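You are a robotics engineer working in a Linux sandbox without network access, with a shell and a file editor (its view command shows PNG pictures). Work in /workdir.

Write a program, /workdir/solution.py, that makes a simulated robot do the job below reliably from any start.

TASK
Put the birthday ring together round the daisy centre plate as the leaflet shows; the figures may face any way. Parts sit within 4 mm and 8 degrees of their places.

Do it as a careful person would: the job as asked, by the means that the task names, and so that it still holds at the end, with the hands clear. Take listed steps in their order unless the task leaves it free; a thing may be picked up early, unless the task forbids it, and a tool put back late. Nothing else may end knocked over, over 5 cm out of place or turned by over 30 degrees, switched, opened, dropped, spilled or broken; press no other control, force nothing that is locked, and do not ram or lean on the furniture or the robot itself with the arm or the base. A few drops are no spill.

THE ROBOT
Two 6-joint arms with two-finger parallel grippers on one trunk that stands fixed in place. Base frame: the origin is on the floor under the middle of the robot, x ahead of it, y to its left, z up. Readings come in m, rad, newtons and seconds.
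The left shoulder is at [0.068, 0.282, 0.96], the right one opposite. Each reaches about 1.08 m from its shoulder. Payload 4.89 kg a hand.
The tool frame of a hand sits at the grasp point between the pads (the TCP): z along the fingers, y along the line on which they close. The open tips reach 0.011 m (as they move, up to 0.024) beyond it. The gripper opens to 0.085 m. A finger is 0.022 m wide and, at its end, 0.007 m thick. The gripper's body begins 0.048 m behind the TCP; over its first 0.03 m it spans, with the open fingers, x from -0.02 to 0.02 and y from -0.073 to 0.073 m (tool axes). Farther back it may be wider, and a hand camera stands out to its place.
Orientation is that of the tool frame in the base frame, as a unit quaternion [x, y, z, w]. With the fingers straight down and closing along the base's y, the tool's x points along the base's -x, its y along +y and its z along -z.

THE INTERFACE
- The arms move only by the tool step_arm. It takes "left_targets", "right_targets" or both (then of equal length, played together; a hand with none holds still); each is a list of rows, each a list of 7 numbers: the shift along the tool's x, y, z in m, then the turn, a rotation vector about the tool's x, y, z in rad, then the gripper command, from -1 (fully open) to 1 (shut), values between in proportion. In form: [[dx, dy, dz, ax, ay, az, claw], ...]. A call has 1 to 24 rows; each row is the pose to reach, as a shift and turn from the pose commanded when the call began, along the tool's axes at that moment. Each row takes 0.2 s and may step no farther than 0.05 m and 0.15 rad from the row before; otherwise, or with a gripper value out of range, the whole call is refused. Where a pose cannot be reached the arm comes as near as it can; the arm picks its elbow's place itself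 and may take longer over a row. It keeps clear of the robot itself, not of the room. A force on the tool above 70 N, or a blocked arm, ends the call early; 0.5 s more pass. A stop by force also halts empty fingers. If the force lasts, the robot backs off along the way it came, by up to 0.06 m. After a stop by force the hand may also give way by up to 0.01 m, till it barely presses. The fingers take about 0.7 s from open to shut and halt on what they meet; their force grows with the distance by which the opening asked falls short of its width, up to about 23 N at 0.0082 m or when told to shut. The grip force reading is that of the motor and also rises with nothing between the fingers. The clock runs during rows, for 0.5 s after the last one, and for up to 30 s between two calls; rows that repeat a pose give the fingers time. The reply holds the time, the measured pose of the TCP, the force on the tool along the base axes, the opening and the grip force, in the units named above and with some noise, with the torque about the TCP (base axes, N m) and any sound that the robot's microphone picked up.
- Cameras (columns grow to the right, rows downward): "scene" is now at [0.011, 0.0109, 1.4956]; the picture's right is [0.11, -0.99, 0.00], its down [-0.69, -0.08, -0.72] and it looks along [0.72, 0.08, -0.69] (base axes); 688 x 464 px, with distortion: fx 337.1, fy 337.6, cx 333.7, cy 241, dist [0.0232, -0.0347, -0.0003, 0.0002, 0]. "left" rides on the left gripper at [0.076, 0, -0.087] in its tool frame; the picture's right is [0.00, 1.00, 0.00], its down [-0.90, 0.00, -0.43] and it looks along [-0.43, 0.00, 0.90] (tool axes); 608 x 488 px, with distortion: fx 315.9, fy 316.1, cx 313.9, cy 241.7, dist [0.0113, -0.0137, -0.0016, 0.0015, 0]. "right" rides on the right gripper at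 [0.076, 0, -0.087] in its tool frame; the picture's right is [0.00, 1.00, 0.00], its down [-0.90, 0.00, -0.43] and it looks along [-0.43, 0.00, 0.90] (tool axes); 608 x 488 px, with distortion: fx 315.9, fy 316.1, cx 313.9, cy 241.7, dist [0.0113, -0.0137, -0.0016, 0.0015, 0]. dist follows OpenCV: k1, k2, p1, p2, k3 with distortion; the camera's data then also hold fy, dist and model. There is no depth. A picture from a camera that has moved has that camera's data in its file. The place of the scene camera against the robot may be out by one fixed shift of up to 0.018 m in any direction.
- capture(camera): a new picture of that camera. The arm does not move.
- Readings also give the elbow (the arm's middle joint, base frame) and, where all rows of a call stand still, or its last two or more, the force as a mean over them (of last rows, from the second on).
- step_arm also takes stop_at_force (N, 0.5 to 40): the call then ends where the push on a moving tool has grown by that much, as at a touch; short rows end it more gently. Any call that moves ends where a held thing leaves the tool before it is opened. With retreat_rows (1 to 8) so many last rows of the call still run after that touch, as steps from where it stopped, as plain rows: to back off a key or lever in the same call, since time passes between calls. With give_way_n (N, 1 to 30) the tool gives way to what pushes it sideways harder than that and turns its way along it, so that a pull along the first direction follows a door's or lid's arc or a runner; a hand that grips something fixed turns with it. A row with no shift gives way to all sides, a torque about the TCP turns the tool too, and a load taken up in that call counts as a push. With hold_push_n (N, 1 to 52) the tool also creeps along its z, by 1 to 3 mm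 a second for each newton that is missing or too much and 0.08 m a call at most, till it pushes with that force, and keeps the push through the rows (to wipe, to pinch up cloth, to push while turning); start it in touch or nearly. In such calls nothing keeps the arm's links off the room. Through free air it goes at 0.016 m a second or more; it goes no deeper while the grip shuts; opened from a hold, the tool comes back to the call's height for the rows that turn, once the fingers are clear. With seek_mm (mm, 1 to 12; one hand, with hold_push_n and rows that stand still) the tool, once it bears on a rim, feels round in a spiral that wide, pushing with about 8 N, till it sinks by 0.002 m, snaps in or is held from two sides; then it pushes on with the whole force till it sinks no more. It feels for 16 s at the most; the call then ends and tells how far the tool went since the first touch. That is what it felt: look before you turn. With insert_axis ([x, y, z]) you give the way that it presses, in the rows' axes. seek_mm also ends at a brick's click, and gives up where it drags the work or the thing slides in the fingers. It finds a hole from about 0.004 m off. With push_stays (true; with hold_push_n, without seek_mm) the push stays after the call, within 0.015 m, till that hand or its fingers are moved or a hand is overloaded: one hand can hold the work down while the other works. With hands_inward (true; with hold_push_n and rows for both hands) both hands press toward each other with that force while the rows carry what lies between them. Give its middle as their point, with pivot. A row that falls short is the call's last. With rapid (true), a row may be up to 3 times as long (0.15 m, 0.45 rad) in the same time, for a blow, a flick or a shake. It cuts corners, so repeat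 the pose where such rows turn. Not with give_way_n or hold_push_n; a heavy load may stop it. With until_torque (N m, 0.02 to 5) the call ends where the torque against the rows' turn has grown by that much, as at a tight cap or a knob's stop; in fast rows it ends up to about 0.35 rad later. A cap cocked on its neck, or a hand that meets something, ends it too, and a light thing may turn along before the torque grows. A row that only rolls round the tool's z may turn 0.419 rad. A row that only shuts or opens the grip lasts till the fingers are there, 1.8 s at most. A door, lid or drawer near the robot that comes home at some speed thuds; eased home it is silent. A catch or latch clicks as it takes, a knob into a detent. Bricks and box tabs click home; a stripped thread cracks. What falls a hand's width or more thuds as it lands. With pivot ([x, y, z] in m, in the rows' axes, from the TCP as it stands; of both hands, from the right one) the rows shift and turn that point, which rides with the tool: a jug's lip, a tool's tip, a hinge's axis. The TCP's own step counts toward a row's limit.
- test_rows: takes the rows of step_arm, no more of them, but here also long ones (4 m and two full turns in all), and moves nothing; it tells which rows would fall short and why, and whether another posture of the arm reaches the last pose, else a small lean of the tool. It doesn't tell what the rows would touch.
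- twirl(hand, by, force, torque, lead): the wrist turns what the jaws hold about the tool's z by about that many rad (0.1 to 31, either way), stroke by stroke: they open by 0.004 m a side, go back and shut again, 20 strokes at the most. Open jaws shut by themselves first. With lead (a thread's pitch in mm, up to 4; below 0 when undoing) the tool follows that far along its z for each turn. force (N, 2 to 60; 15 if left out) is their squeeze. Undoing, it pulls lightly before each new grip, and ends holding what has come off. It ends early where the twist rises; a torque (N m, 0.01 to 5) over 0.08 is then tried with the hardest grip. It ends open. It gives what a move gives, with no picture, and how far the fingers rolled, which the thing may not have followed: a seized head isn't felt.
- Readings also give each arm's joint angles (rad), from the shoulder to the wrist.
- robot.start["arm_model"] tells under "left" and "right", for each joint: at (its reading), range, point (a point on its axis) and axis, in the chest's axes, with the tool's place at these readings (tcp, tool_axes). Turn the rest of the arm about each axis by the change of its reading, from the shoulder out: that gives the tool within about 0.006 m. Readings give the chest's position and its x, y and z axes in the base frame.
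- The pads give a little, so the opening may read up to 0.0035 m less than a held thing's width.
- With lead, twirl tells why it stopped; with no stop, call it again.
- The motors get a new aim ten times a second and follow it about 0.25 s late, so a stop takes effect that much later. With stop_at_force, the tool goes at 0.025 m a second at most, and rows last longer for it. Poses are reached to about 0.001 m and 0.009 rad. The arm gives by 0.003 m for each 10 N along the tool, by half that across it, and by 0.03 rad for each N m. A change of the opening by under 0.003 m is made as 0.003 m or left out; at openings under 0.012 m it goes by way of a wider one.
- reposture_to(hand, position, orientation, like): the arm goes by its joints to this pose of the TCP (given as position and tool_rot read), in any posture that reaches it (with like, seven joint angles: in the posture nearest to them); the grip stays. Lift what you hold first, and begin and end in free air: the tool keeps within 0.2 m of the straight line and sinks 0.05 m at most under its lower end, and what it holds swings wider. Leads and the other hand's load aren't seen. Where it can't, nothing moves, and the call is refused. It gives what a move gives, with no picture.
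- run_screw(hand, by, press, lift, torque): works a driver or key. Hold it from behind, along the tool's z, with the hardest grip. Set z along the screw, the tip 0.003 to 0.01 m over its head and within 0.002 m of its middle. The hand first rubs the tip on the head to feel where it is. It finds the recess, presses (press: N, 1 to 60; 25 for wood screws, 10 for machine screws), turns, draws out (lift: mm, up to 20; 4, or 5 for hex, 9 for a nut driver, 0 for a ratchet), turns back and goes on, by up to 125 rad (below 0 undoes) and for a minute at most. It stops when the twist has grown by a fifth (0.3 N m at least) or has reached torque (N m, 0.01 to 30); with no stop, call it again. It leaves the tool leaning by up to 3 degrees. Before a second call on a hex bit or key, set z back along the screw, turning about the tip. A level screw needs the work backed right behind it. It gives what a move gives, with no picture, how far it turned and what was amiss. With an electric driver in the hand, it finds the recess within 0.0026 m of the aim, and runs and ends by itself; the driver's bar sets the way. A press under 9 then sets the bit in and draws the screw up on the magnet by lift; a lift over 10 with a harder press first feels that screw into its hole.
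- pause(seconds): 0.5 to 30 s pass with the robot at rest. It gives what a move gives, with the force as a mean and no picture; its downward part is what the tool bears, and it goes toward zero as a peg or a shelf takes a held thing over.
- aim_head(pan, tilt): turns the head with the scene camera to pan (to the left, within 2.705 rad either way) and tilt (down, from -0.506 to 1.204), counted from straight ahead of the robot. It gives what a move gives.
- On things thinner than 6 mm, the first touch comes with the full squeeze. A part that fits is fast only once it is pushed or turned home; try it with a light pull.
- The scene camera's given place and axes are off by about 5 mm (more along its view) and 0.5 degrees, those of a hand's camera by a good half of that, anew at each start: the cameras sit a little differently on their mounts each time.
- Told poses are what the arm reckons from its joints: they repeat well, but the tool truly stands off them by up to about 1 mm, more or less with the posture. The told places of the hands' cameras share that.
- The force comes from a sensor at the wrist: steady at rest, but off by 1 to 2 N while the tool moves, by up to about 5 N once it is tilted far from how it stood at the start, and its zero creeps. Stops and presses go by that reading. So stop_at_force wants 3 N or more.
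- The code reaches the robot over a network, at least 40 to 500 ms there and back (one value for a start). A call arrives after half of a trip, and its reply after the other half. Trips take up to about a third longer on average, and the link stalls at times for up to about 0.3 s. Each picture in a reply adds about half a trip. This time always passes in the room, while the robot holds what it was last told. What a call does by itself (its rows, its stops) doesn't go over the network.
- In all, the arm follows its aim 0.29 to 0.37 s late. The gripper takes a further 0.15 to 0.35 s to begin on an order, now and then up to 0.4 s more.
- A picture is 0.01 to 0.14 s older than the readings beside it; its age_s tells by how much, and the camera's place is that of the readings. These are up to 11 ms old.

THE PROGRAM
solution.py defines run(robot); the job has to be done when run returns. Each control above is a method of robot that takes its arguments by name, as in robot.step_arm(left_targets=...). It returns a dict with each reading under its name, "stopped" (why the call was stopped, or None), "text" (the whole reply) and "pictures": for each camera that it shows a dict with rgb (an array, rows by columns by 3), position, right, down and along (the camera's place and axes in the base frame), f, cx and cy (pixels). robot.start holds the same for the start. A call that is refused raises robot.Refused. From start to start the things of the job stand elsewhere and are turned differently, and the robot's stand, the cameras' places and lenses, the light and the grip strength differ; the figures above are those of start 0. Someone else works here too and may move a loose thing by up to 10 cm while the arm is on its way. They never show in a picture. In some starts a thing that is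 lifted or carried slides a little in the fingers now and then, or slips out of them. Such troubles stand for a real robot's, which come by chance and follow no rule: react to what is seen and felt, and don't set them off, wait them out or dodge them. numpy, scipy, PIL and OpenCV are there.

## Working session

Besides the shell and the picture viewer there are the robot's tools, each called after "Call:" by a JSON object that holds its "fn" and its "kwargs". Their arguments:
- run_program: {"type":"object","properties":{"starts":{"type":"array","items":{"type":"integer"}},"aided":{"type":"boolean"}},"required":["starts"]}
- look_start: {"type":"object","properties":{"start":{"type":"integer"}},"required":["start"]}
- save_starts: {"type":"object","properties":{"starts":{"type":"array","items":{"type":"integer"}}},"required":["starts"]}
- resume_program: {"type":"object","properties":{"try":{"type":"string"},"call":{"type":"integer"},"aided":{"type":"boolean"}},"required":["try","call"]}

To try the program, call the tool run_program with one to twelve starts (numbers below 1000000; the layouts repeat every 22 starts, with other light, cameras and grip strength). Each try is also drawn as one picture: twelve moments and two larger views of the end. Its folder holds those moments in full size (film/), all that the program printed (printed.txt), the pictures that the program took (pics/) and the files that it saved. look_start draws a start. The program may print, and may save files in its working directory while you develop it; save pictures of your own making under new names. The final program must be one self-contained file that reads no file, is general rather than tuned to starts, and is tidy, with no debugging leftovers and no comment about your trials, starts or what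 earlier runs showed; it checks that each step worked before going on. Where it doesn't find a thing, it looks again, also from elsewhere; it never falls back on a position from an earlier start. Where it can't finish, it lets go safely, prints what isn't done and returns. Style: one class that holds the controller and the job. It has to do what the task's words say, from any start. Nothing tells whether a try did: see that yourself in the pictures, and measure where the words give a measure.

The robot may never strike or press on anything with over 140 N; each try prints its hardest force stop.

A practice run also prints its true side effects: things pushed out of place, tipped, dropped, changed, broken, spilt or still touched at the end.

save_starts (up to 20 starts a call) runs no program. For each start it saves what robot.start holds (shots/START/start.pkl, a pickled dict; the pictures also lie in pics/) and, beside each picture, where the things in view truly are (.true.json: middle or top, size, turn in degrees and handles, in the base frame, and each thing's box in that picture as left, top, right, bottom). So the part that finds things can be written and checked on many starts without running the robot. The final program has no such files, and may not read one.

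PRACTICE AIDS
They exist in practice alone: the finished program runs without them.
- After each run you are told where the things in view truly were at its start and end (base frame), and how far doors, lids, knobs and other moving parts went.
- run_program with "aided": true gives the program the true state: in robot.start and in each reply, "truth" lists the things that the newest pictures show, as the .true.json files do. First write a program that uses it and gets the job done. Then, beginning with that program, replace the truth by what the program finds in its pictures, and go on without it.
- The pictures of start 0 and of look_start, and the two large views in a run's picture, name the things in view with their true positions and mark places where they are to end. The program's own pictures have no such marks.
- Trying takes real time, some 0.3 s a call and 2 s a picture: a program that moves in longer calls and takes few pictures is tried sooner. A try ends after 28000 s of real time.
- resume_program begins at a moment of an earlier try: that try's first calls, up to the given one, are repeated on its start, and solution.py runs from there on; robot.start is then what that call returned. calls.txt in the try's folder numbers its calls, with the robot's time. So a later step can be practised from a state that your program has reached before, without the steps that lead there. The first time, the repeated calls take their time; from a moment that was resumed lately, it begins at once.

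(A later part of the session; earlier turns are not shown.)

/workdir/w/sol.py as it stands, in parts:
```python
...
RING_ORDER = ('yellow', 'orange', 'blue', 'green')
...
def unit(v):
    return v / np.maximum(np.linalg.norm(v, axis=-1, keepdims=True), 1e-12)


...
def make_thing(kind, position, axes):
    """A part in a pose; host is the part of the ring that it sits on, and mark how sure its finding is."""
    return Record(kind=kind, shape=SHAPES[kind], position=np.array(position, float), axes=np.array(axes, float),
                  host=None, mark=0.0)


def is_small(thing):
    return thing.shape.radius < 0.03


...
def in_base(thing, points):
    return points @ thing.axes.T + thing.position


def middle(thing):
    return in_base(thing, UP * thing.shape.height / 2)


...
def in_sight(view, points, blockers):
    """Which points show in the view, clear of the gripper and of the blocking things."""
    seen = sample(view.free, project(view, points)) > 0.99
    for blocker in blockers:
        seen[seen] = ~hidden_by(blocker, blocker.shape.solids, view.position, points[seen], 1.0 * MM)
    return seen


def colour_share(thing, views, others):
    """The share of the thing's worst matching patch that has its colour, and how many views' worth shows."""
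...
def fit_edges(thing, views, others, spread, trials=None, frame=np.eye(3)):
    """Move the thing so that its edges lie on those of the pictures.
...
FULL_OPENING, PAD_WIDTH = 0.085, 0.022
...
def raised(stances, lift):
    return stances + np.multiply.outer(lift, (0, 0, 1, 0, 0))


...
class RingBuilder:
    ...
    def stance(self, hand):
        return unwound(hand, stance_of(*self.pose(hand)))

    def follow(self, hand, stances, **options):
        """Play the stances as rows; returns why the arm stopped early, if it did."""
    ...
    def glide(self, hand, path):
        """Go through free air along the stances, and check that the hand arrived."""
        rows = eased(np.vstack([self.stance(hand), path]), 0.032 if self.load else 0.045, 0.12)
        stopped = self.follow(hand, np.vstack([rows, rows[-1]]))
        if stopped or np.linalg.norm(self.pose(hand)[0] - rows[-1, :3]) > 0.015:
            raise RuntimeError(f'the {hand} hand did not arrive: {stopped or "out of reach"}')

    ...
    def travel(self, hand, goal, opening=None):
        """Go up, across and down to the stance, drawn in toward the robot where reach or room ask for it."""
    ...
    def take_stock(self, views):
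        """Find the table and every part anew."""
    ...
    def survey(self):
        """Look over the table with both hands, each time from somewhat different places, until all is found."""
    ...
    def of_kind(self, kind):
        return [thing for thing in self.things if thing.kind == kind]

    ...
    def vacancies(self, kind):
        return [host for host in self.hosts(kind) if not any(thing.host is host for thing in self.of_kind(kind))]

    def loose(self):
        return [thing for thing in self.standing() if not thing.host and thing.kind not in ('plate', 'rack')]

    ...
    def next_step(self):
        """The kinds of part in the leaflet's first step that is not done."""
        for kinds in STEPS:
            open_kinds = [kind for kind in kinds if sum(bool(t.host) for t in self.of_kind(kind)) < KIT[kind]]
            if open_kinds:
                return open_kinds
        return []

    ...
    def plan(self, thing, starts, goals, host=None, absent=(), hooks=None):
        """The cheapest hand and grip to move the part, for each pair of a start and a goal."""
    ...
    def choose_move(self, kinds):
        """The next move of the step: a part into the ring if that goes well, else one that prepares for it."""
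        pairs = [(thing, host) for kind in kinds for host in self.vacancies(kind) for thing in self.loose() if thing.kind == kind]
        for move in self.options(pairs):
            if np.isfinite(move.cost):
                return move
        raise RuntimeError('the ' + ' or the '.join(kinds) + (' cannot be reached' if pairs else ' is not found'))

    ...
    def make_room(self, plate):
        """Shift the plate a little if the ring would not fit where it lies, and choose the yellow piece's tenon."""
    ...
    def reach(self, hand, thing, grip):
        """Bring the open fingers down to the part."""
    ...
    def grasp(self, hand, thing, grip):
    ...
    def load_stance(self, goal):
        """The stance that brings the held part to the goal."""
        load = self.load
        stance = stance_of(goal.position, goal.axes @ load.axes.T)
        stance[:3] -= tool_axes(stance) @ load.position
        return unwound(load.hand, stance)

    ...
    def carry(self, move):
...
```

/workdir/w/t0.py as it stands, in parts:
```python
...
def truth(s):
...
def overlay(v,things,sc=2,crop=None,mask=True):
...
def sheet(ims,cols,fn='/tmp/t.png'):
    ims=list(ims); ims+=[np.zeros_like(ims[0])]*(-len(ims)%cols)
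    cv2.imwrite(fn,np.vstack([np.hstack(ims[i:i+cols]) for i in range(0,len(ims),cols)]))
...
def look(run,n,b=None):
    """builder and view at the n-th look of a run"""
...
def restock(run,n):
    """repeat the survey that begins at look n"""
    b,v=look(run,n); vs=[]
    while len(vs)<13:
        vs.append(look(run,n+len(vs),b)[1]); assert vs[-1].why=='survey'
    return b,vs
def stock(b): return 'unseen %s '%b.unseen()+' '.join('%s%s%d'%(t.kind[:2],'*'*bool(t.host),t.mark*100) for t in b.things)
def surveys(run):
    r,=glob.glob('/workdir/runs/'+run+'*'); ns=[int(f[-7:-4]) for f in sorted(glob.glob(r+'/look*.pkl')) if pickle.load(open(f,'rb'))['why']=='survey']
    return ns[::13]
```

Call:
{"fn": "run_program", "kwargs": {"starts": [3,4,6,7], "aided": true}}

```text
start 3: the program ran to its end; ended at 332 s after 176 calls; force stops 0; side effects: none; picture: runs/016_start3/film.png
truly, at the start (base frame, m): daisy centre plate middle [0.75, 0.1, 0.75], turned -12.0 degrees; green ring piece middle [0.857, 0.314, 0.75], turned -4.0 degrees; brass candle holder middle [0.95, 0.056, 0.752], turned 122.0 degrees; cream candle middle [0.831, -0.053, 0.779], turned -83.0 degrees; heart figure middle [0.954, -0.29, 0.764], turned 22.0 degrees; yellow ring piece middle [0.665, 0.36, 0.75], turned 7.0 degrees; brass candle holder middle [0.63, -0.172, 0.752], turned -46.0 degrees; cream candle middle [0.837, -0.106, 0.779], turned -83.0 degrees; daisy figure middle [0.752, -0.306, 0.767], turned 163.0 degrees; orange ring piece middle [0.979, 0.27, 0.75], turned -164.0 degrees; brass candle holder middle [0.625, -0.107, 0.752], turned 64.0 degrees; cream candle middle [0.844, -0.158, 0.779], turned -83.0 degrees; ladybird figure middle [0.902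, 0.137, 0.77], turned -167.0 degrees; blue ring piece middle [0.764, 0.345, 0.75], turned 0.0 degrees; brass candle holder middle [1.041, -0.236, 0.752], turned -56.0 degrees; cream candle middle [0.85, -0.211, 0.779], turned -83.0 degrees
truly, at the end (base frame, m): daisy centre plate middle [0.75, 0.1, 0.75], turned -12.0 degrees; green ring piece middle [0.857, 0.314, 0.75], turned -4.0 degrees; brass candle holder middle [0.952, 0.079, 0.752], turned 148.0 degrees; cream candle middle [0.831, -0.053, 0.779], turned -84.0 degrees; heart figure middle [0.955, -0.291, 0.764], turned 24.0 degrees; yellow ring piece middle [0.665, 0.36, 0.75], turned 7.0 degrees; brass candle holder middle [0.63, -0.172, 0.752], turned -46.0 degrees; cream candle middle [0.837, -0.105, 0.779], turned -96.0 degrees; daisy figure middle [0.736, -0.327, 0.747], turned 124.0 degrees; orange ring piece middle [0.979, 0.27, 0.75], turned -164.0 degrees; brass candle holder middle [0.625, -0.107, 0.752], turned 64.0 degrees; cream candle middle [0.844, -0.158, 0.779], turned -81.0 degrees; ladybird figure middle [0.902, 0.137, 0.77], turned -167.0 degrees; blue ring piece middle [0.764, 0.345, 0.75], turned 0.0 degrees; brass candle holder middle [1.041, -0.224, 0.752], turned -33.0 degrees; cream candle middle [0.85, -0.212, 0.779], turned -69.0 degrees
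truly, parts that move: door lever turns from 0 (shut) to 40 (open) degrees: -0 at the start, -0 to -0 on the way, -0 at the end
DROP candle h 0.06 tool tilt -0 from [ 836.4 -106.3  745.3] [ 0.6  1.3 33.7] (0, -96.0, [0.744, 0.814])
DROP heart h 0.06 tool tilt 8 from [ 954.8 -289.7  740.1] [ 0.2 -1.3 23.9] (0, 24.0, [0.74, 0.789])
DROP holder h 0.06 tool tilt 29 from [1042.1 -235.9  740.1] [-1.1 11.9 11.9] (64, -33.0, [0.729, 0.775])
DROP candle h 0.03 tool tilt 0 from [ 842.7 -158.9  745.1] [ 1.3  0.9 33.9] (0, -81.0, [0.744, 0.814])
DROP candle h 0.03 tool tilt -0 from [831.6 -53.3 745.3] [-0.6  0.3 33.7] (0, -84.0, [0.744, 0.814])
DROP ladybird h 0.03 tool tilt 8 from [902.6 136.1 741.1] [-0.6  0.9 28.9] (0, -167.0, [0.74, 0.8])
DROP candle h 0.06 tool tilt -0 from [ 848.7 -211.2  744.7] [ 1.3 -0.8 34.3] (0, -69.0, [0.744, 0.814])
DROP holder h 0.03 tool tilt 22 from [950.7  55.5 740.4] [ 1.3 23.5 11.6] (64, 148.0, [0.729, 0.775])
DROP daisy h 0.06 tool tilt -0 from [ 752.5 -306.6  740.7] [-16.5 -20.4   6.3] (97, 124.0, [0.735, 0.759])
DROP fir h 0.03 tool tilt 8 from [874.1  16.9 741.4] [-0.1  1.1 29.6] (0, -170.0, [0.74, 0.802])

start 4: the program ran to its end; ended at 341 s after 186 calls; force stops 0; side effects: none; picture: runs/016_start4/film.png
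truly, at the start (base frame, m): daisy centre plate middle [0.858, 0.109, 0.75], turned 120.0 degrees; green ring piece middle [0.85, 0.345, 0.75], turned 0.0 degrees; brass candle holder middle [1.013, -0.072, 0.752], turned -95.0 degrees; cream candle middle [0.796, -0.064, 0.779], turned -96.0 degrees; heart figure middle [0.66, 0.036, 0.764], turned 105.0 degrees; yellow ring piece middle [0.655, 0.346, 0.75], turned -2.0 degrees; brass candle holder middle [0.873, -0.167, 0.752], turned 105.0 degrees; cream candle middle [0.79, -0.116, 0.779], turned -96.0 degrees; daisy figure middle [0.901, -0.113, 0.767], turned -82.0 degrees; orange ring piece middle [0.973, 0.334, 0.75], turned 10.0 degrees; brass candle holder middle [0.616, 0.129, 0.752], turned 147.0 degrees; cream candle middle [0.784, -0.169, 0.779], turned -96.0 degrees; ladybird figure middle [1.006, -0.186, 0.77], turned 77.0 degrees; blue ring piece middle [0.746, 0.365, 0.75], turned 3.0 degrees; brass candle holder middle [0.715, 0.069, 0.752], turned 165.0 degrees; cream candle middle [0.778, -0.222, 0.779], turned -96.0 degrees
truly, at the end (base frame, m): daisy centre plate middle [0.858, 0.109, 0.75], turned 120.0 degrees; green ring piece middle [0.85, 0.345, 0.75], turned 0.0 degrees; brass candle holder middle [0.944, -0.019, 0.752], turned 161.0 degrees; cream candle middle [0.796, -0.064, 0.779], turned -92.0 degrees; heart figure middle [0.66, 0.036, 0.764], turned 106.0 degrees; yellow ring piece middle [0.655, 0.346, 0.75], turned -2.0 degrees; brass candle holder middle [0.861, -0.07, 0.752], turned 86.0 degrees; cream candle middle [0.79, -0.117, 0.779], turned -92.0 degrees; daisy figure middle [0.901, -0.113, 0.767], turned -82.0 degrees; orange ring piece middle [0.973, 0.334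, 0.75], turned 10.0 degrees; brass candle holder middle [0.616, 0.129, 0.752], turned 147.0 degrees; cream candle middle [0.784, -0.17, 0.779], turned -93.0 degrees; ladybird figure middle [1.007, -0.186, 0.77], turned 75.0 degrees; blue ring piece middle [0.746, 0.365, 0.75], turned 3.0 degrees; brass candle holder middle [0.725, 0.055, 0.752], turned -172.0 degrees; cream candle middle [0.778, -0.223, 0.779], turned -100.0 degrees
DROP candle h 0.06 tool tilt -0 from [ 790.1 -116.3  745. ] [-0.1 -0.7 34. ] (0, -92.0, [0.744, 0.814])
DROP heart h 0.06 tool tilt -0 from [660.6  35.5 740.6] [-0.6  0.5 23.4] (0, 106.0, [0.74, 0.789])
DROP holder h 0.06 tool tilt 35 from [1013.2  -71.5  740.1] [-69.2  52.5  11.9] (0, 161.0, [0.74, 0.764])
DROP candle h 0.03 tool tilt 0 from [ 777.4 -222.   744.9] [ 0.6 -1.  34.1] (0, -100.0, [0.744, 0.814])
DROP holder h 0.03 tool tilt -0 from [ 872.7 -167.1  740.6] [-11.7  97.1  11.4] (64, 86.0, [0.73, 0.774])
DROP candle h 0.03 tool tilt 0 from [795.4 -63.8 744.8] [ 0.6 -0.2 34.2] (0, -92.0, [0.744, 0.814])
DROP ladybird h 0.03 tool tilt 22 from [1007.2 -186.3  740.2] [-0.2  0.3 29.8] (0, 75.0, [0.74, 0.8])
DROP candle h 0.06 tool tilt 0 from [ 783.7 -169.4  744.9] [ 0.3 -0.6 34.1] (0, -93.0, [0.744, 0.814])
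DROP holder h 0.03 tool tilt 0 from [714.4  69.2 740.4] [ 10.6 -14.2  11.6] (64, -172.0, [0.729, 0.775])
DROP daisy h 0.06 tool tilt -15 from [ 901.9 -112.8  740.8] [-0.9 -0.2 26.2] (0, -82.0, [0.74, 0.794])
DROP fir h 0.03 tool tilt 0 from [ 758.7 -286.   740.5] None None

start 6: the program ran to its end; ended at 398 s after 190 calls; force stops 0; side effects: none; picture: runs/016_start6/film.png
truly, at the start (base frame, m): daisy centre plate middle [0.833, 0.079, 0.75], turned -84.0 degrees; green ring piece middle [0.875, 0.331, 0.75], turned -8.0 degrees; brass candle holder middle [0.836, -0.318, 0.752], turned -70.0 degrees; cream candle middle [0.833, -0.096, 0.779], turned -107.0 degrees; heart figure middle [0.945, 0.219, 0.764], turned 99.0 degrees; yellow ring piece middle [0.661, 0.359, 0.75], turned 177.0 degrees; brass candle holder middle [0.656, 0.202, 0.752], turned 124.0 degrees; cream candle middle [0.818, -0.146, 0.779], turned -107.0 degrees; daisy figure middle [0.967, 0.007, 0.767], turned 148.0 degrees; orange ring piece middle [0.987, 0.411, 0.75], turned -175.0 degrees; brass candle holder middle [0.68, 0.022, 0.752], turned 12.0 degrees; cream candle middle [0.803, -0.197, 0.779], turned -107.0 degrees; ladybird figure middle [0.782, 0.216, 0.77], turned -100.0 degrees; blue ring piece middle [0.764, 0.345, 0.75], turned 0.0 degrees; brass candle holder middle [0.62, 0.061, 0.752], turned -163.0 degrees; cream candle middle [0.788, -0.248, 0.779], turned -107.0 degrees
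truly, at the end (base frame, m): daisy centre plate middle [0.833, 0.079, 0.75], turned -84.0 degrees; green ring piece middle [0.875, 0.331, 0.75], turned -8.0 degrees; brass candle holder middle [0.831, -0.315, 0.752], turned -77.0 degrees; cream candle middle [0.833, -0.096, 0.779], turned -118.0 degrees; heart figure middle [0.944, 0.219, 0.764], turned 98.0 degrees; yellow ring piece middle [0.661, 0.359, 0.75], turned 177.0 degrees; brass candle holder middle [0.657, 0.218, 0.752], turned 126.0 degrees; cream candle middle [0.818, -0.146, 0.779], turned -116.0 degrees; daisy figure middle [0.968, 0.007, 0.767], turned 147.0 degrees; orange ring piece middle [0.987, 0.411, 0.75], turned -175.0 degrees; brass candle holder middle [0.67, 0.036, 0.752], turned 24.0 degrees; cream candle middle [0.803, -0.197, 0.779], turned -115.0 degrees; ladybird figure middle [0.782, 0.216, 0.77], turned -100.0 degrees; blue ring piece middle [0.764, 0.345, 0.75], turned 0.0 degrees; brass candle holder middle [0.62, 0.061, 0.752], turned -163.0 degrees; cream candle middle [0.787, -0.248, 0.779], turned -95.0 degrees
truly, parts that move: door lever turns from 0 (shut) to 40 (open) degrees: -0 at the start, -0 to -0 on the way, -0 at the end
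DROP candle h 0.06 tool tilt 0 from [833.5 -95.7 745.7] [-0.5 -0.3 33.3] (0, -118.0, [0.744, 0.814])
DROP heart h 0.06 tool tilt 15 from [945.1 219.3 741.1] [-1.1 -0.3 22.9] (0, 98.0, [0.74, 0.789])
DROP holder h 0.06 tool tilt 0 from [680.9  21.9 741.2] [-10.9  14.1  10.8] (64, 24.0, [0.73, 0.774])
DROP candle h 0.03 tool tilt -0 from [ 802.3 -197.2  745.6] [ 0.7  0.2 33.4] (0, -115.0, [0.744, 0.814])
DROP holder h 0.03 tool tilt -0 from [656.1 202.3 741.4] [ 0.9 15.7 10.6] (0, 126.0, [0.74, 0.764])
DROP candle h 0.03 tool tilt 0 from [ 818.6 -146.4  745.7] [-0.6  0.4 33.3] (0, -116.0, [0.744, 0.814])
DROP ladybird h 0.03 tool tilt -0 from [781.9 216.3 741.5] [ 0.1 -0.3 28.5] (0, -100.0, [0.74, 0.8])
DROP candle h 0.06 tool tilt -0 from [ 787.3 -248.   745.7] [-0.3 -0.  33.3] (0, -95.0, [0.744, 0.814])
DROP holder h 0.03 tool tilt -0 from [ 836.5 -318.2  741. ] [-5.5  3.2 11. ] (0, -77.0, [0.74, 0.764])
DROP daisy h 0.06 tool tilt 29 from [967.1   7.4 741.9] [ 0.9 -0.4 25.1] (0, 147.0, [0.74, 0.794])
DROP fir h 0.03 tool tilt 35 from [1017.8   40.2  742.2] [ 1.2 -1.2 28.8] (0, -84.0, [0.74, 0.802])

start 7: the program ran to its end; ended at 310 s after 185 calls; force stops 0; side effects: none; picture: runs/016_start7/film.png
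truly, at the start (base frame, m): daisy centre plate middle [0.85, 0.141, 0.75], turned -179.0 degrees; green ring piece middle [0.664, 0.185, 0.75], turned 28.0 degrees; brass candle holder middle [0.672, -0.053, 0.752], turned 41.0 degrees; cream candle middle [0.857, -0.016, 0.779], turned -90.0 degrees; heart figure middle [0.773, -0.227, 0.764], turned -95.0 degrees; yellow ring piece middle [0.66, 0.395, 0.75], turned 174.0 degrees; brass candle holder middle [0.952, -0.076, 0.752], turned -65.0 degrees; cream candle middle [0.857, -0.069, 0.779], turned -90.0 degrees; daisy figure middle [0.979, 0.101, 0.767], turned 61.0 degrees; orange ring piece middle [0.902, 0.395, 0.75], turned 45.0 degrees; brass candle holder middle [0.945, -0.012, 0.752], turned 60.0 degrees; cream candle middle [0.857, -0.122, 0.779], turned -90.0 degrees; ladybird figure middle [0.643, 0.012, 0.77], turned -143.0 degrees; blue ring piece middle [0.756, 0.417, 0.75], turned 1.0 degrees; brass candle holder middle [0.824, -0.248, 0.752], turned 107.0 degrees; cream candle middle [0.857, -0.175, 0.779], turned -90.0 degrees
truly, at the end (base frame, m): daisy centre plate middle [0.85, 0.141, 0.75], turned -179.0 degrees; green ring piece middle [0.664, 0.185, 0.75], turned 28.0 degrees; brass candle holder middle [0.695, -0.053, 0.752], turned -46.0 degrees; cream candle middle [0.857, -0.016, 0.779], turned -88.0 degrees; heart figure middle [0.774, -0.228, 0.764], turned -95.0 degrees; yellow ring piece middle [0.66, 0.395, 0.75], turned 174.0 degrees; brass candle holder middle [0.945, -0.061, 0.752], turned -43.0 degrees; cream candle middle [0.857, -0.069, 0.779], turned -84.0 degrees; daisy figure middle [0.996, 0.13, 0.754], turned 62.0 degrees; orange ring piece middle [0.902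, 0.395, 0.75], turned 45.0 degrees; brass candle holder middle [0.908, -0.057, 0.752], turned 62.0 degrees; cream candle middle [0.857, -0.123, 0.779], turned -108.0 degrees; ladybird figure middle [0.643, 0.012, 0.77], turned -143.0 degrees; blue ring piece middle [0.756, 0.417, 0.75], turned 1.0 degrees; brass candle holder middle [0.818, -0.268, 0.752], turned 50.0 degrees; cream candle middle [0.857, -0.176, 0.779], turned -93.0 degrees
truly, parts that move: door lever turns from 0 (shut) to 40 (open) degrees: -0 at the start, -0 to -0 on the way, -0 at the end
DROP candle h 0.06 tool tilt -0 from [ 856.  -123.   745.1] [ 1.   0.  33.9] (0, -108.0, [0.744, 0.814])
ERR holder the fingers did not close on the holder
DROP heart h 0.06 tool tilt 0 from [ 773.1 -229.   740.7] [ 0.9  1.  23.3] (0, -95.0, [0.74, 0.789])
DROP holder h 0.06 tool tilt 0 from [673.4 -54.  740. ] [21.6  1.  12. ] (0, -46.0, [0.74, 0.764])
DROP candle h 0.03 tool tilt 0 from [856.2 -70.3 745.4] [ 0.8  1.3 33.6] (1, -84.0, [0.744, 0.814])
DROP holder h 0.03 tool tilt -0 from [ 822.  -249.2  741.2] [ -4.  -18.8  10.8] (0, 50.0, [0.74, 0.764])
DROP candle h 0.03 tool tilt 8 from [856.1 -17.2 744.5] [ 0.9  1.2 34.5] (0, -88.0, [0.744, 0.814])
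DROP candle h 0.06 tool tilt 0 from [ 856.1 -176.2  744.8] [ 0.9  0.2 34.2] (0, -93.0, [0.744, 0.814])
DROP holder h 0.03 tool tilt 22 from [950.7 -77.1 740.7] [-5.7 16.1 11.3] (0, -43.0, [0.74, 0.764])
DROP daisy h 0.06 tool tilt 22 from [979.9 100.  741.8] [16.1 30.  12.2] (76, 62.0, [0.732, 0.776])
DROP fir h 0.03 tool tilt 8 from [ 944.4 -208.7  741.3] [ 1.6  0.7 29.7] (0, -46.0, [0.74, 0.802])
```

```bash
cd /workdir
cat > w/x_drop2.py <<'EOF'

class Drop(Debug):
    def run(self):
        self.survey()
        plate, = self.of_kind('plate')
        ring = plate.position[0] < 0.8
        if ring:
            self.make_room(plate)
            while self.next_step()[0] in RING_ORDER or len(self.vacancies('holder')) > 2:
                self.carry(self.choose_move(self.next_step()))
        small = [t for t in self.loose() if is_small(t)]
        for i in self.random.permutation(len(small)):
            t = small[i]
            try:
                m = self.plan(t, [t], [t])[0][0]
                if not np.isfinite(m.cost):
                    continue
                self.reach(m.hand, t, m.grip)
                self.grasp(m.hand, t, m.grip)
                if ring and i % 3:
                    a = self.random.uniform(0, 7)
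                    goal = make_thing(t.kind, plate.position + (0.085 * np.cos(a), 0.085 * np.sin(a), 0.06), t.axes)
                    self.travel(m.hand, self.load_stance(goal))
                    way = unit(np.r_[self.random.normal(size=2), 0, 0, 0]) * 0.008
                else:
                    self.glide(m.hand, [raised(self.stance(m.hand), 0.085 if t.kind == 'candle' else 0.07)])
                    way = unit(np.r_[(0.82, 0.0) - t.position[:2], 0, 0, 0]) * 0.025
                    if t.kind == 'candle':
                        way = np.r_[-0.02, 0.01 * (i % 3 - 1), 0, 0, 0]
                self.load = None
                self.things = [o for o in self.things if o is not t]
                here = self.stance(m.hand)
                self.claw[m.hand] = 1 - 2 * (m.grip.width + 0.012) / FULL_OPENING
                self.follow(m.hand, here + np.outer([1, 2, 3, 4, 4], way))
                self.glide(m.hand, [raised(self.stance(m.hand), 0.03)])
            except RuntimeError as e:
                print('ERR', t.kind, e)
                self.load = None
        self.loud = True
        self.survey()
    loud = False
    def say(self, *a):
        if self.loud: print(*a)

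def run(robot):
    try:
        Drop(robot).run()
    except SystemExit:
        pass
EOF
cat w/sol.py w/dbg.py w/x_drop2.py > solution.py; python -c "import solution"; cd w; python - <<'EOF'
from t0 import *
for s in range(20): print(s, [t.position[:2] for t in truth(s) if t.kind=='plate'], end='; ')
EOF
```

```text
0 [array([0.88, 0.13])]; 1 [array([0.76, 0.13])]; 2 [array([0.69, 0.11])]; 3 [array([0.75, 0.1 ])]; 4 [array([0.86, 0.11])]; 5 [array([0.89, 0.15])]; 6 [array([0.83, 0.08])]; 7 [array([0.85, 0.14])]; 8 [array([0.93, 0.18])]; 9 [array([0.71, 0.14])]; 10 [array([0.73, 0.22])]; 11 [array([0.84, 0.12])]; 12 [array([0.87, 0.13])]; 13 [array([0.79, 0.17])]; 14 [array([0.82, 0.17])]; 15 [array([0.86, 0.18])]; 16 [array([0.81, 0.12])]; 17 [array([0.69, 0.1 ])]; 18 [array([0.92, 0.11])]; 19 [array([0.78, 0.16])]; 
```

Call:
{"fn": "run_program", "kwargs": {"starts": [9,12,13,14], "aided": true}}

```text
start 9: the program ran to its end; ended at 510 s after 270 calls; force stops 0; side effects: none; picture: runs/017_start9/film.png
truly, at the start (base frame, m): daisy centre plate middle [0.708, 0.142, 0.75], turned 171.0 degrees; green ring piece middle [0.903, 0.196, 0.75], turned -137.0 degrees; brass candle holder middle [1.037, -0.149, 0.752], turned 106.0 degrees; cream candle middle [0.857, -0.066, 0.779], turned -90.0 degrees; heart figure middle [0.795, -0.303, 0.764], turned -120.0 degrees; yellow ring piece middle [0.69, 0.425, 0.75], turned -67.0 degrees; brass candle holder middle [0.7, -0.008, 0.752], turned -37.0 degrees; cream candle middle [0.857, -0.119, 0.779], turned -90.0 degrees; daisy figure middle [0.807, 0.018, 0.767], turned -159.0 degrees; orange ring piece middle [0.962, 0.391, 0.75], turned 4.0 degrees; brass candle holder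 middle [0.88, 0.066, 0.752], turned -109.0 degrees; cream candle middle [0.857, -0.172, 0.779], turned -90.0 degrees; ladybird figure middle [0.918, -0.032, 0.77], turned 100.0 degrees; blue ring piece middle [0.842, 0.398, 0.75], turned -3.0 degrees; brass candle holder middle [0.652, -0.112, 0.752], turned -8.0 degrees; cream candle middle [0.857, -0.225, 0.779], turned -90.0 degrees
truly, at the end (base frame, m): daisy centre plate middle [0.708, 0.142, 0.75], turned 171.0 degrees; green ring piece middle [0.629, 0.154, 0.75], turned 171.0 degrees; cream candle middle [0.843, -0.074, 0.791], turned -77.0 degrees; heart figure middle [0.796, -0.292, 0.764], turned -119.0 degrees; yellow ring piece middle [0.695, 0.062, 0.75], turned -99.0 degrees; brass candle holder middle [0.755, 0.218, 0.759], turned 24.0 degrees; cream candle middle [0.686, 0.064, 0.795], turned -82.0 degrees; daisy figure middle [0.777, 0.134, 0.787], turned -159.0 degrees; orange ring piece middle [0.788, 0.129, 0.75], turned -9.0 degrees; brass candle holder middle [0.798, 0.159, 0.767], turned -117.0 degrees; cream candle middle [0.632, 0.092, 0.795], turned -84.0 degrees; ladybird figure middle [0.748, 0.066, 0.79], turned 106.0 degrees; blue ring piece middle [0.721, 0.221, 0.75], turned 81.0 degrees; brass candle holder middle [0.785, 0.095, 0.759], turned 7.0 degrees; cream candle middle [0.857, -0.225, 0.779], turned -90.0 degrees; fir figure middle [0.684, 0.13, 0.762], turned -156.0 degrees
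ERR daisy the right hand did not arrive: out of reach
ERR candle the right hand did not arrive: out of reach
stock z 0.7401 unseen ['holder', 'fir', 'ladybird', 'daisy', 'candle'] ra94 pl82 ye*88 or*82 bl*88 gr*83 ho*63 ho*89 ho83 he89 ca84 ca78
  TRUE brass candle holder [0.798, 0.159, 0.767] yaw -117.0 tilt 36 [0.746, 0.788]

start 12: the program ran to its end; ended at 303 s after 162 calls; force stops 0; side effects: none; picture: runs/017_start12/film.png
truly, at the start (base frame, m): daisy centre plate middle [0.87, 0.132, 0.75], turned 39.0 degrees; green ring piece middle [0.85, 0.345, 0.75], turned 0.0 degrees; brass candle holder middle [0.685, 0.059, 0.752], turned -152.0 degrees; cream candle middle [0.857, -0.065, 0.779], turned -90.0 degrees; heart figure middle [1.006, -0.147, 0.764], turned 82.0 degrees; yellow ring piece middle [0.676, 0.347, 0.75], turned -2.0 degrees; brass candle holder middle [0.957, -0.294, 0.752], turned -46.0 degrees; cream candle middle [0.857, -0.118, 0.779], turned -90.0 degrees; daisy figure middle [0.641, -0.112, 0.767], turned 49.0 degrees; orange ring piece middle [0.962, 0.355, 0.75], turned -9.0 degrees; brass candle holder middle [0.681, -0.061, 0.752], turned 76.0 degrees; cream candle middle [0.857, -0.171, 0.779], turned -90.0 degrees; ladybird figure middle [0.699, 0.206, 0.77], turned 22.0 degrees; blue ring piece middle [0.764, 0.345, 0.75], turned 0.0 degrees; brass candle holder middle [0.623, 0.036, 0.752], turned -83.0 degrees; cream candle middle [0.857, -0.224, 0.779], turned -90.0 degrees
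truly, at the end (base frame, m): daisy centre plate middle [0.87, 0.132, 0.75], turned 39.0 degrees; green ring piece middle [0.85, 0.345, 0.75], turned 0.0 degrees; brass candle holder middle [0.715, 0.044, 0.752], turned -169.0 degrees; cream candle middle [0.995, 0.054, 0.746], turned 52.0 degrees; heart figure middle [1.041, -0.133, 0.747], turned 66.0 degrees; yellow ring piece middle [0.676, 0.347, 0.75], turned -2.0 degrees; brass candle holder middle [0.974, -0.391, 0.752], turned -40.0 degrees; cream candle middle [0.829, -0.119, 0.791], turned -90.0 degrees; daisy figure middle [0.622, -0.053, 0.747], turned 62.0 degrees; orange ring piece middle [0.962, 0.355, 0.75], turned -9.0 degrees; brass candle holder middle [0.723, -0.052, 0.768], turned 86.0 degrees; cream candle middle [0.843, -0.179, 0.791], turned -81.0 degrees; ladybird figure middle [0.704, 0.198, 0.77], turned 21.0 degrees; blue ring piece middle [0.764, 0.345, 0.75], turned 0.0 degrees; brass candle holder middle [0.607, 0.122, 0.752], turned -88.0 degrees; cream candle middle [0.895, -0.243, 0.757], turned -152.0 degrees
stock z 0.7394 unseen ['holder', 'fir', 'heart', 'daisy', 'candle'] ra88 pl91 ye92 or97 bl94 gr94 ho84 ho79 ho72 la82 ca77 ca77
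  TRUE cream candle [0.995, 0.054, 0.746] yaw 52.0 tilt 90 [0.738, 0.754]
  TRUE heart figure [1.041, -0.133, 0.747] yaw 66.0 tilt 98 [0.736, 0.759]
  TRUE daisy figure [0.622, -0.053, 0.747] yaw 62.0 tilt 97 [0.736, 0.759]
  TRUE brass candle holder [0.723, -0.052, 0.768] yaw 86.0 tilt 64 [0.747, 0.789]
  TRUE cream candle [0.895, -0.243, 0.757] yaw -152.0 tilt 112 [0.736, 0.777]
  TRUE fir figure [0.685, -0.116, 0.753] yaw 8.0 tilt 79 [0.729, 0.778]

start 13: the program ran to its end; ended at 526 s after 258 calls; force stops 0; side effects: none; picture: runs/017_start13/film.png
truly, at the start (base frame, m): daisy centre plate middle [0.792, 0.167, 0.75], turned -136.0 degrees; green ring piece middle [0.85, 0.395, 0.75], turned 0.0 degrees; brass candle holder middle [0.947, 0.124, 0.752], turned 38.0 degrees; cream candle middle [0.902, -0.073, 0.779], turned -104.0 degrees; heart figure middle [0.678, -0.038, 0.764], turned 5.0 degrees; yellow ring piece middle [0.67, 0.382, 0.75], turned 3.0 degrees; brass candle holder middle [0.648, 0.125, 0.752], turned 8.0 degrees; cream candle middle [0.89, -0.125, 0.779], turned -104.0 degrees; daisy figure middle [0.942, 0.033, 0.767], turned -79.0 degrees; orange ring piece middle [0.938, 0.414, 0.75], turned 1.0 degrees; brass candle holder middle [0.678, -0.242, 0.752], turned -69.0 degrees; cream candle middle [0.877, -0.176, 0.779], turned -104.0 degrees; ladybird figure middle [0.947, 0.28, 0.77], turned -74.0 degrees; blue ring piece middle [0.764, 0.395, 0.75], turned 0.0 degrees; brass candle holder middle [0.651, 0.008, 0.752], turned -40.0 degrees; cream candle middle [0.864, -0.227, 0.779], turned -104.0 degrees
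truly, at the end (base frame, m): daisy centre plate middle [0.793, 0.167, 0.75], turned -136.0 degrees; green ring piece middle [0.848, 0.108, 0.75], turned -46.0 degrees; brass candle holder middle [0.876, 0.204, 0.767], turned 59.0 degrees; cream candle middle [0.885, -0.081, 0.791], turned -110.0 degrees; heart figure middle [0.7, -0.031, 0.764], turned 7.0 degrees; yellow ring piece middle [0.851, 0.223, 0.75], turned 44.0 degrees; brass candle holder middle [0.76, 0.251, 0.759], turned 52.0 degrees; cream candle middle [0.873, -0.134, 0.791], turned -109.0 degrees; daisy figure middle [0.854, 0.146, 0.765], turned -147.0 degrees; orange ring piece middle [0.737, 0.225, 0.75], turned 134.0 degrees; brass candle holder middle [0.668, -0.273, 0.752], turned -24.0 degrees; cream candle middle [0.708, 0.181, 0.795], turned -98.0 degrees; ladybird figure middle [0.937, 0.268, 0.747], turned -103.0 degrees; blue ring piece middle [0.735, 0.111, 0.75], turned -136.0 degrees; brass candle holder middle [0.825, 0.083, 0.759], turned 3.0 degrees; cream candle middle [0.772, 0.089, 0.795], turned -103.0 degrees
stock z 0.7396 unseen ['holder', 'fir', 'ladybird', 'daisy', 'candle'] ra84 pl92 ye*89 or*82 bl*83 gr*80 ho*85 ho*85 ho78 he85 ca73 ca73
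  TRUE brass candle holder [0.876, 0.204, 0.767] yaw 59.0 tilt 37 [0.746, 0.788]
  TRUE daisy figure [0.854, 0.146, 0.765] yaw -147.0 tilt 113 [0.741, 0.789]
  TRUE ladybird figure [0.937, 0.268, 0.747] yaw -103.0 tilt 97 [0.735, 0.759]

start 14: the program ran to its end; ended at 307 s after 158 calls; force stops 0; side effects: ring holder1 on the floor; picture: runs/017_start14/film.png
truly, at the start (base frame, m): daisy centre plate middle [0.819, 0.167, 0.75], turned 0.0 degrees; green ring piece middle [0.85, 0.345, 0.75], turned 0.0 degrees; brass candle holder middle [0.948, 0.165, 0.752], turned -70.0 degrees; cream candle middle [0.863, -0.084, 0.779], turned -86.0 degrees; heart figure middle [0.651, -0.024, 0.764], turned 67.0 degrees; yellow ring piece middle [0.677, 0.339, 0.75], turned 2.0 degrees; brass candle holder middle [0.634, -0.284, 0.752], turned -107.0 degrees; cream candle middle [0.867, -0.137, 0.779], turned -86.0 degrees; daisy figure middle [0.982, -0.049, 0.767], turned -66.0 degrees; orange ring piece middle [0.958, 0.338, 0.75], turned 0.0 degrees; brass candle holder middle [0.702, -0.008, 0.752], turned -73.0 degrees; cream candle middle [0.871, -0.19, 0.779], turned -86.0 degrees; ladybird figure middle [0.908, 0.028, 0.77], turned -101.0 degrees; blue ring piece middle [0.764, 0.345, 0.75], turned 0.0 degrees; brass candle holder middle [0.662, -0.108, 0.752], turned 111.0 degrees; cream candle middle [0.875, -0.243, 0.779], turned -86.0 degrees
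truly, at the end (base frame, m): daisy centre plate middle [0.819, 0.167, 0.75], turned 0.0 degrees; green ring piece middle [0.85, 0.345, 0.75], turned 0.0 degrees; brass candle holder middle [0.897, 0.086, 0.752], turned -68.0 degrees; cream candle middle [0.846, -0.076, 0.791], turned -103.0 degrees; heart figure middle [0.646, -0.016, 0.747], turned 81.0 degrees; yellow ring piece middle [0.677, 0.339, 0.75], turned 2.0 degrees; brass candle holder middle [0.765, -0.488, 0.012], turned 132.0 degrees; cream candle middle [0.854, -0.144, 0.791], turned -88.0 degrees; daisy figure middle [0.998, -0.057, 0.747], turned -150.0 degrees; orange ring piece middle [0.958, 0.338, 0.75], turned 0.0 degrees; brass candle holder middle [0.608, 0.04, 0.752], turned 2.0 degrees; cream candle middle [0.853, -0.229, 0.762], turned -8.0 degrees; ladybird figure middle [0.941, 0.035, 0.747], turned -61.0 degrees; blue ring piece middle [0.764, 0.345, 0.75], turned 0.0 degrees; brass candle holder middle [0.67, -0.19, 0.752], turned 87.0 degrees; cream candle middle [0.875, -0.243, 0.779], turned -84.0 degrees
ERR holder the holder slipped out of the fingers
ERR holder the holder is not where it was
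ERR fir the fir slipped out of the fingers
stock z 0.7400 unseen ['holder', 'fir', 'heart', 'ladybird', 'daisy', 'candle'] ra91 pl91 ye93 or94 bl92 gr94 ho88 ho82 ca87 ca79 ca76
  TRUE heart figure [0.646, -0.016, 0.747] yaw 81.0 tilt 98 [0.736, 0.759]
  TRUE daisy figure [0.998, -0.057, 0.747] yaw -150.0 tilt 97 [0.735, 0.759]
  TRUE cream candle [0.853, -0.229, 0.762] yaw -8.0 tilt 90 [0.755, 0.77]
  TRUE ladybird figure [0.941, 0.035, 0.747] yaw -61.0 tilt 97 [0.735, 0.759]
  TRUE brass candle holder [0.67, -0.19, 0.752] yaw 87.0 tilt 64 [0.729, 0.775]
```

```bash
cd /workdir/w; python - <<'EOF'
from t0 import *
ims=[]
for r,ks in (('017_start9',(0,7)),('017_start12',(7,8)),('017_start13',(0,7))):
    n=surveys(r)[-1]
    for k in ks:
        b,v=look(r,n+k); ims.append(v.rgb[...,::-1].astype(np.uint8))
sheet(ims,2)
EOF
```

```text
(no output)
```

View /tmp/t.png

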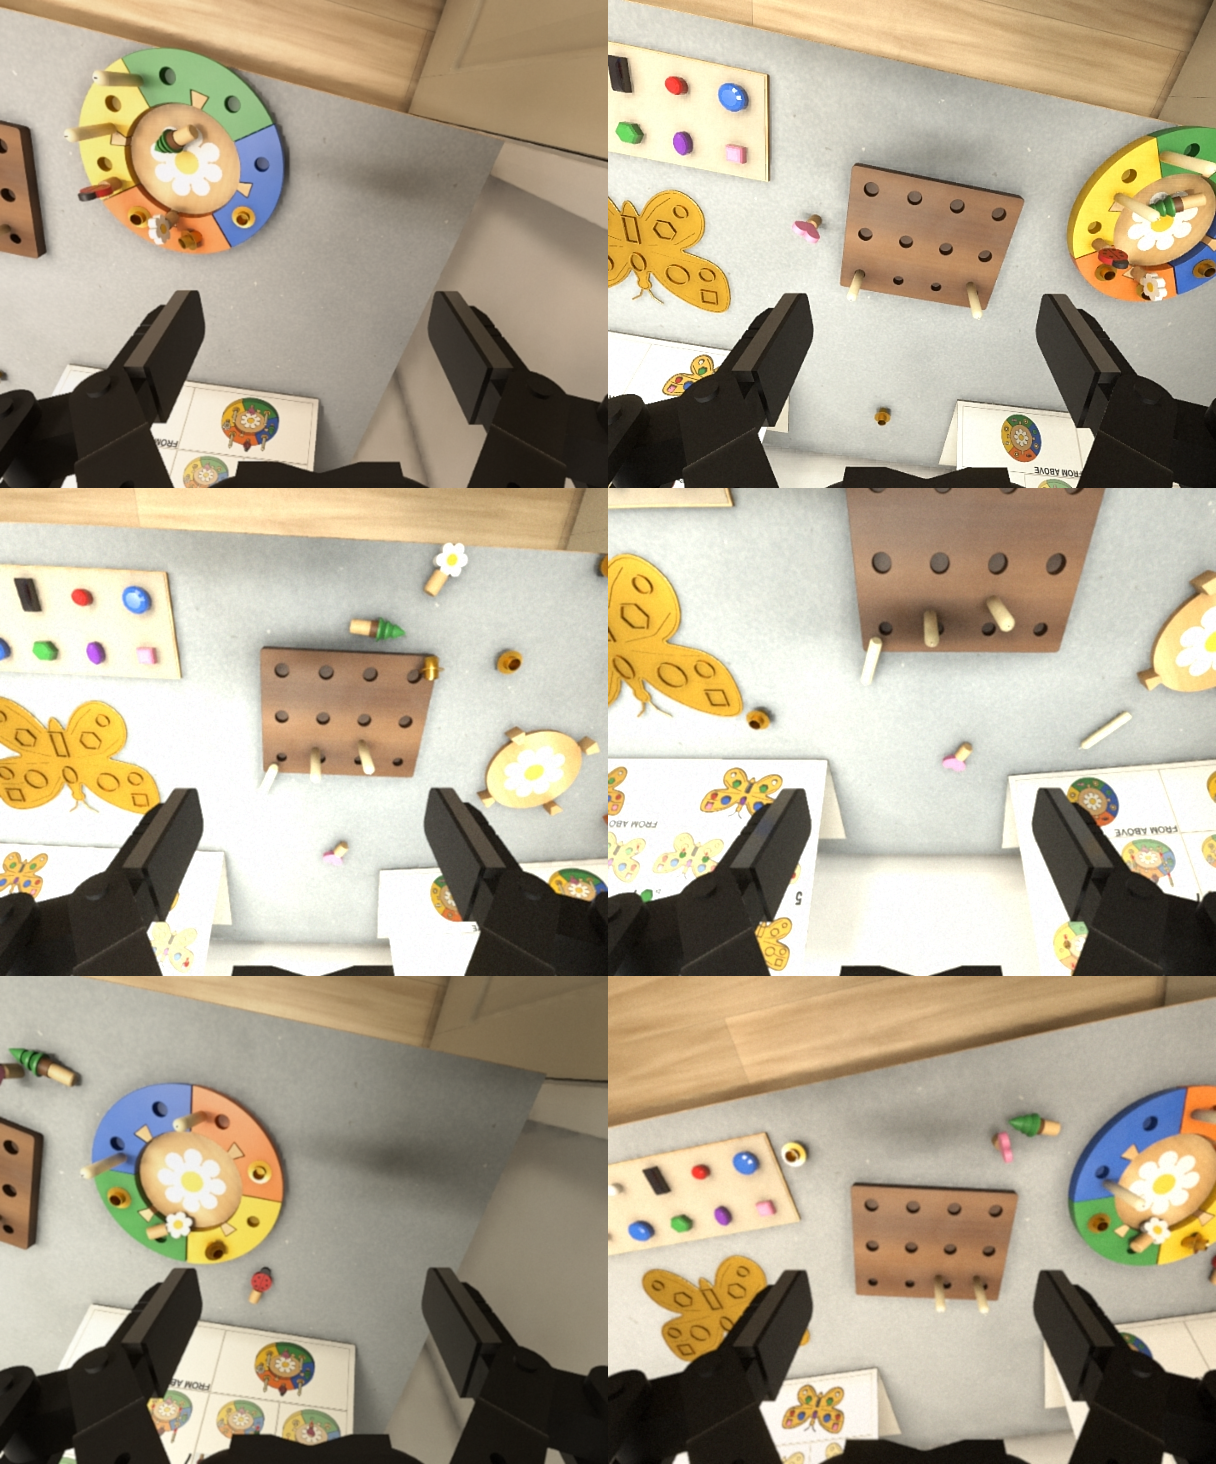

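```bash
cd /workdir/w; python - <<'EOF'
from t0 import *
ims=[]
n=surveys('015_start2')[2]
b,vs=restock('015_start2',n); b.take_stock(vs); print(stock(b))
h=b.of_kind('holder')[-1]; print(h.position)
for v in sorted(vs,key=lambda v:np.linalg.norm(v.position-h.position))[:5]:
    ims.append(overlay(v,[h],4,(middle(h),35),False))
n=surveys('015_start1')[-1]
b,vs=restock('015_start1',n)
lb=b.of_kind('ladybird')[0]; others=[t for t in b.things if t is not lb]
sh=[v for v in vs if in_sight(v,in_base(lb,np.vstack([p.probes for p in lb.shape.patches.values()])),others).mean()>.3]
sh=sorted(sh,key=lambda v:np.linalg.norm(v.position-lb.position))[:5]
print(fit_edges(lb,sh,others,(0.003,0.003,0.001,0,0,0.2)),colour_share(lb,sh,others))
for v in sh:
    print(fit_edges(lb,[v],others,np.zeros(6)),colour_share(lb,[v],others))
    ims.append(overlay(v,[lb],3,(middle(lb),47),False)[:280,:280])
sheet(ims,5)
EOF
```

```text
unseen [] ra90 pl93 ye*62 or*93 bl*82 gr*86 ho87 ho85 ho83 ho66 fi84 he89 la86 da83 ca93 ca91 ca87 ca81
[ 0.9  -0.6   0.74]Traceback (most recent call last):
  File "<stdin>", line 8, in <module>
  File "/workdir/w/t0.py", line 94, in surveys
    r,=glob.glob('/workdir/runs/'+run+'*'); ns=[int(f[-7:-4]) for f in sorted(glob.glob(r+'/look*.pkl')) if pickle.load(open(f,'rb'))['why']=='survey']
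    ^^
ValueError: too many values to unpack (expected 1)
```

View /tmp/t.png

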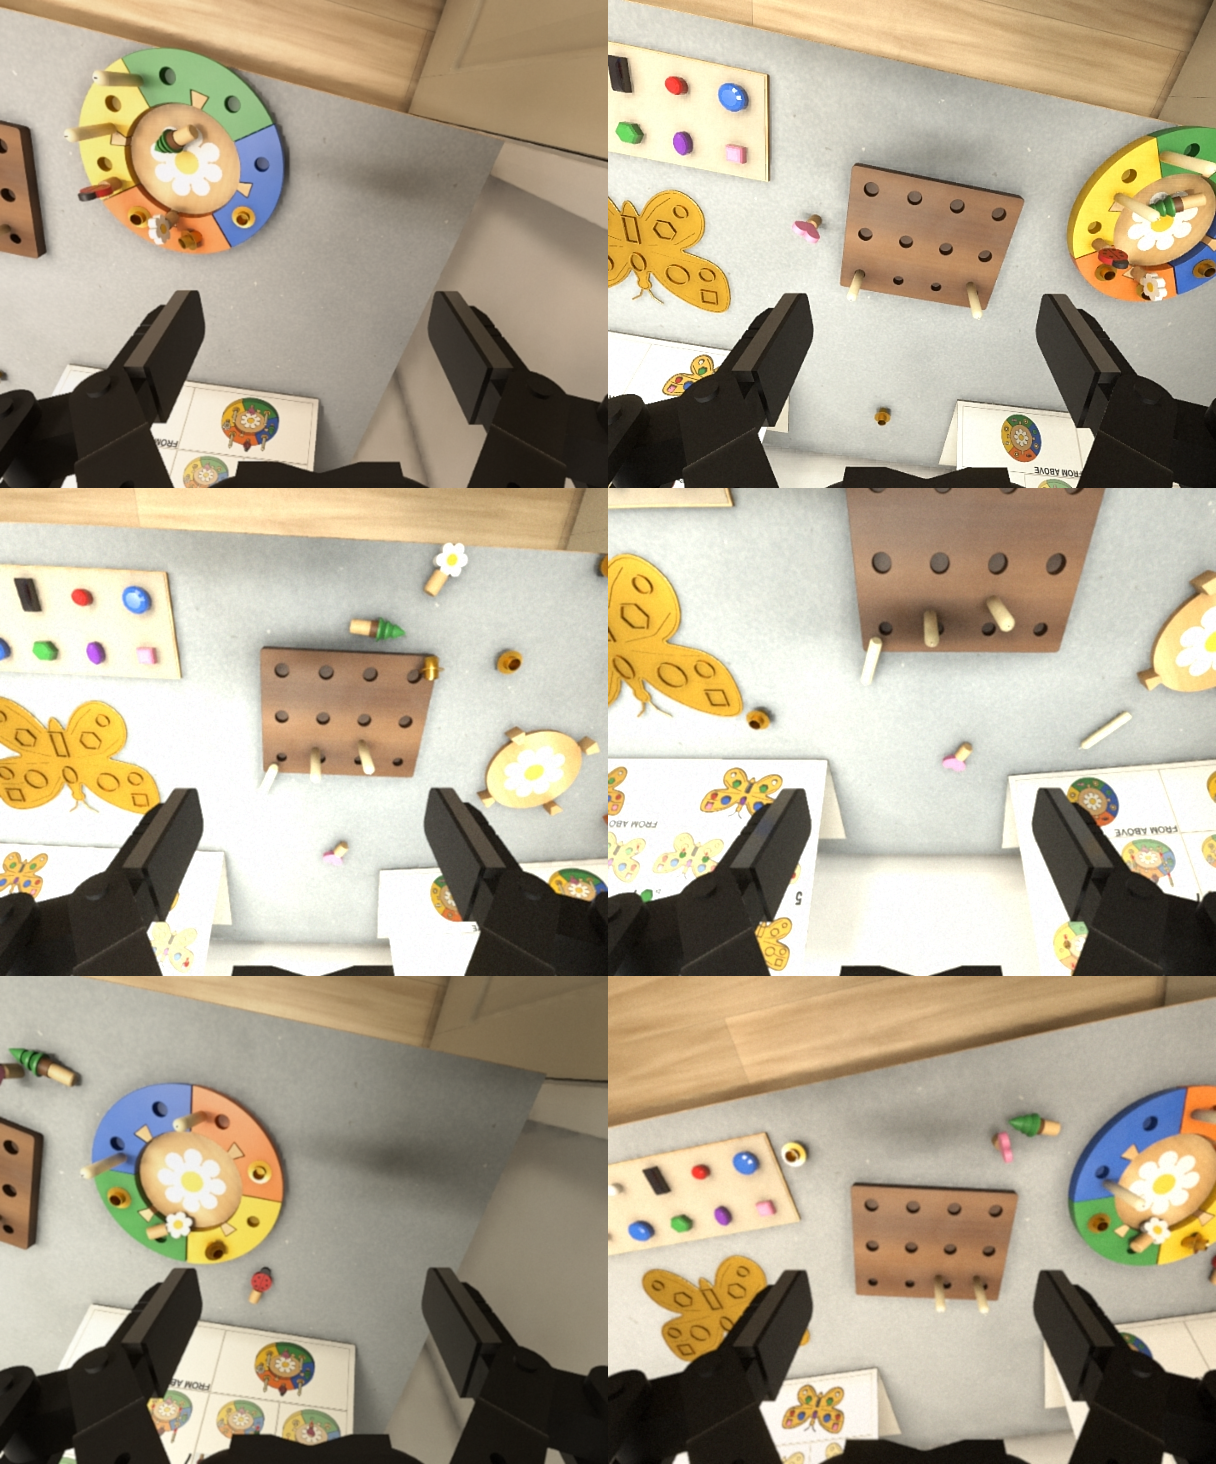

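```bash
cd /workdir/w; sed -i "s#glob.glob('/workdir/runs/'+run+'\*')#glob.glob('/workdir/runs/'+run)#" t0.py; python - <<'EOF'
from t0 import *
ims=[]
n=surveys('015_start2')[2]
b,vs=restock('015_start2',n); b.take_stock(vs)
h=b.of_kind('holder')[-1]; print(h.position)
for v in sorted(vs,key=lambda v:np.linalg.norm(v.position-h.position))[:5]:
    ims.append(overlay(v,[h],4,(middle(h),35),False))
n=surveys('015_start1')[-1]
b,vs=restock('015_start1',n)
lb=b.of_kind('ladybird')[0]; others=[t for t in b.things if t is not lb]
sh=[v for v in vs if in_sight(v,in_base(lb,np.vstack([p.probes for p in lb.shape.patches.values()])),others).mean()>.3]
sh=sorted(sh,key=lambda v:np.linalg.norm(v.position-lb.position))[:5]
print(fit_edges(lb,sh,others,(0.003,0.003,0.001,0,0,0.2)),colour_share(lb,sh,others))
for v in sh:
    print(fit_edges(lb,[v],others,np.zeros(6)),colour_share(lb,[v],others))
    ims.append(overlay(v,[lb],3,(middle(lb),47),False)[:280,:280])
sheet(ims,5)
EOF
```

```text
[ 0.9  -0.6   0.74]
(np.float64(0.655310621242485), 499) (np.float32(0.4104771), 3.05)
(np.float64(0.625), 88) (np.float32(0.80288494), 0.525)
(np.float64(0.6574074074074074), 108) (np.float32(0.96144974), 0.6375)
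(np.float64(0.7425742574257426), 101) (np.float32(0.9291847), 0.6875)
(np.float64(0.6019417475728155), 103) (np.float32(0.9339831), 0.6125)
(np.float64(0.65), 100) (np.float32(0.86317676), 0.5875)
```

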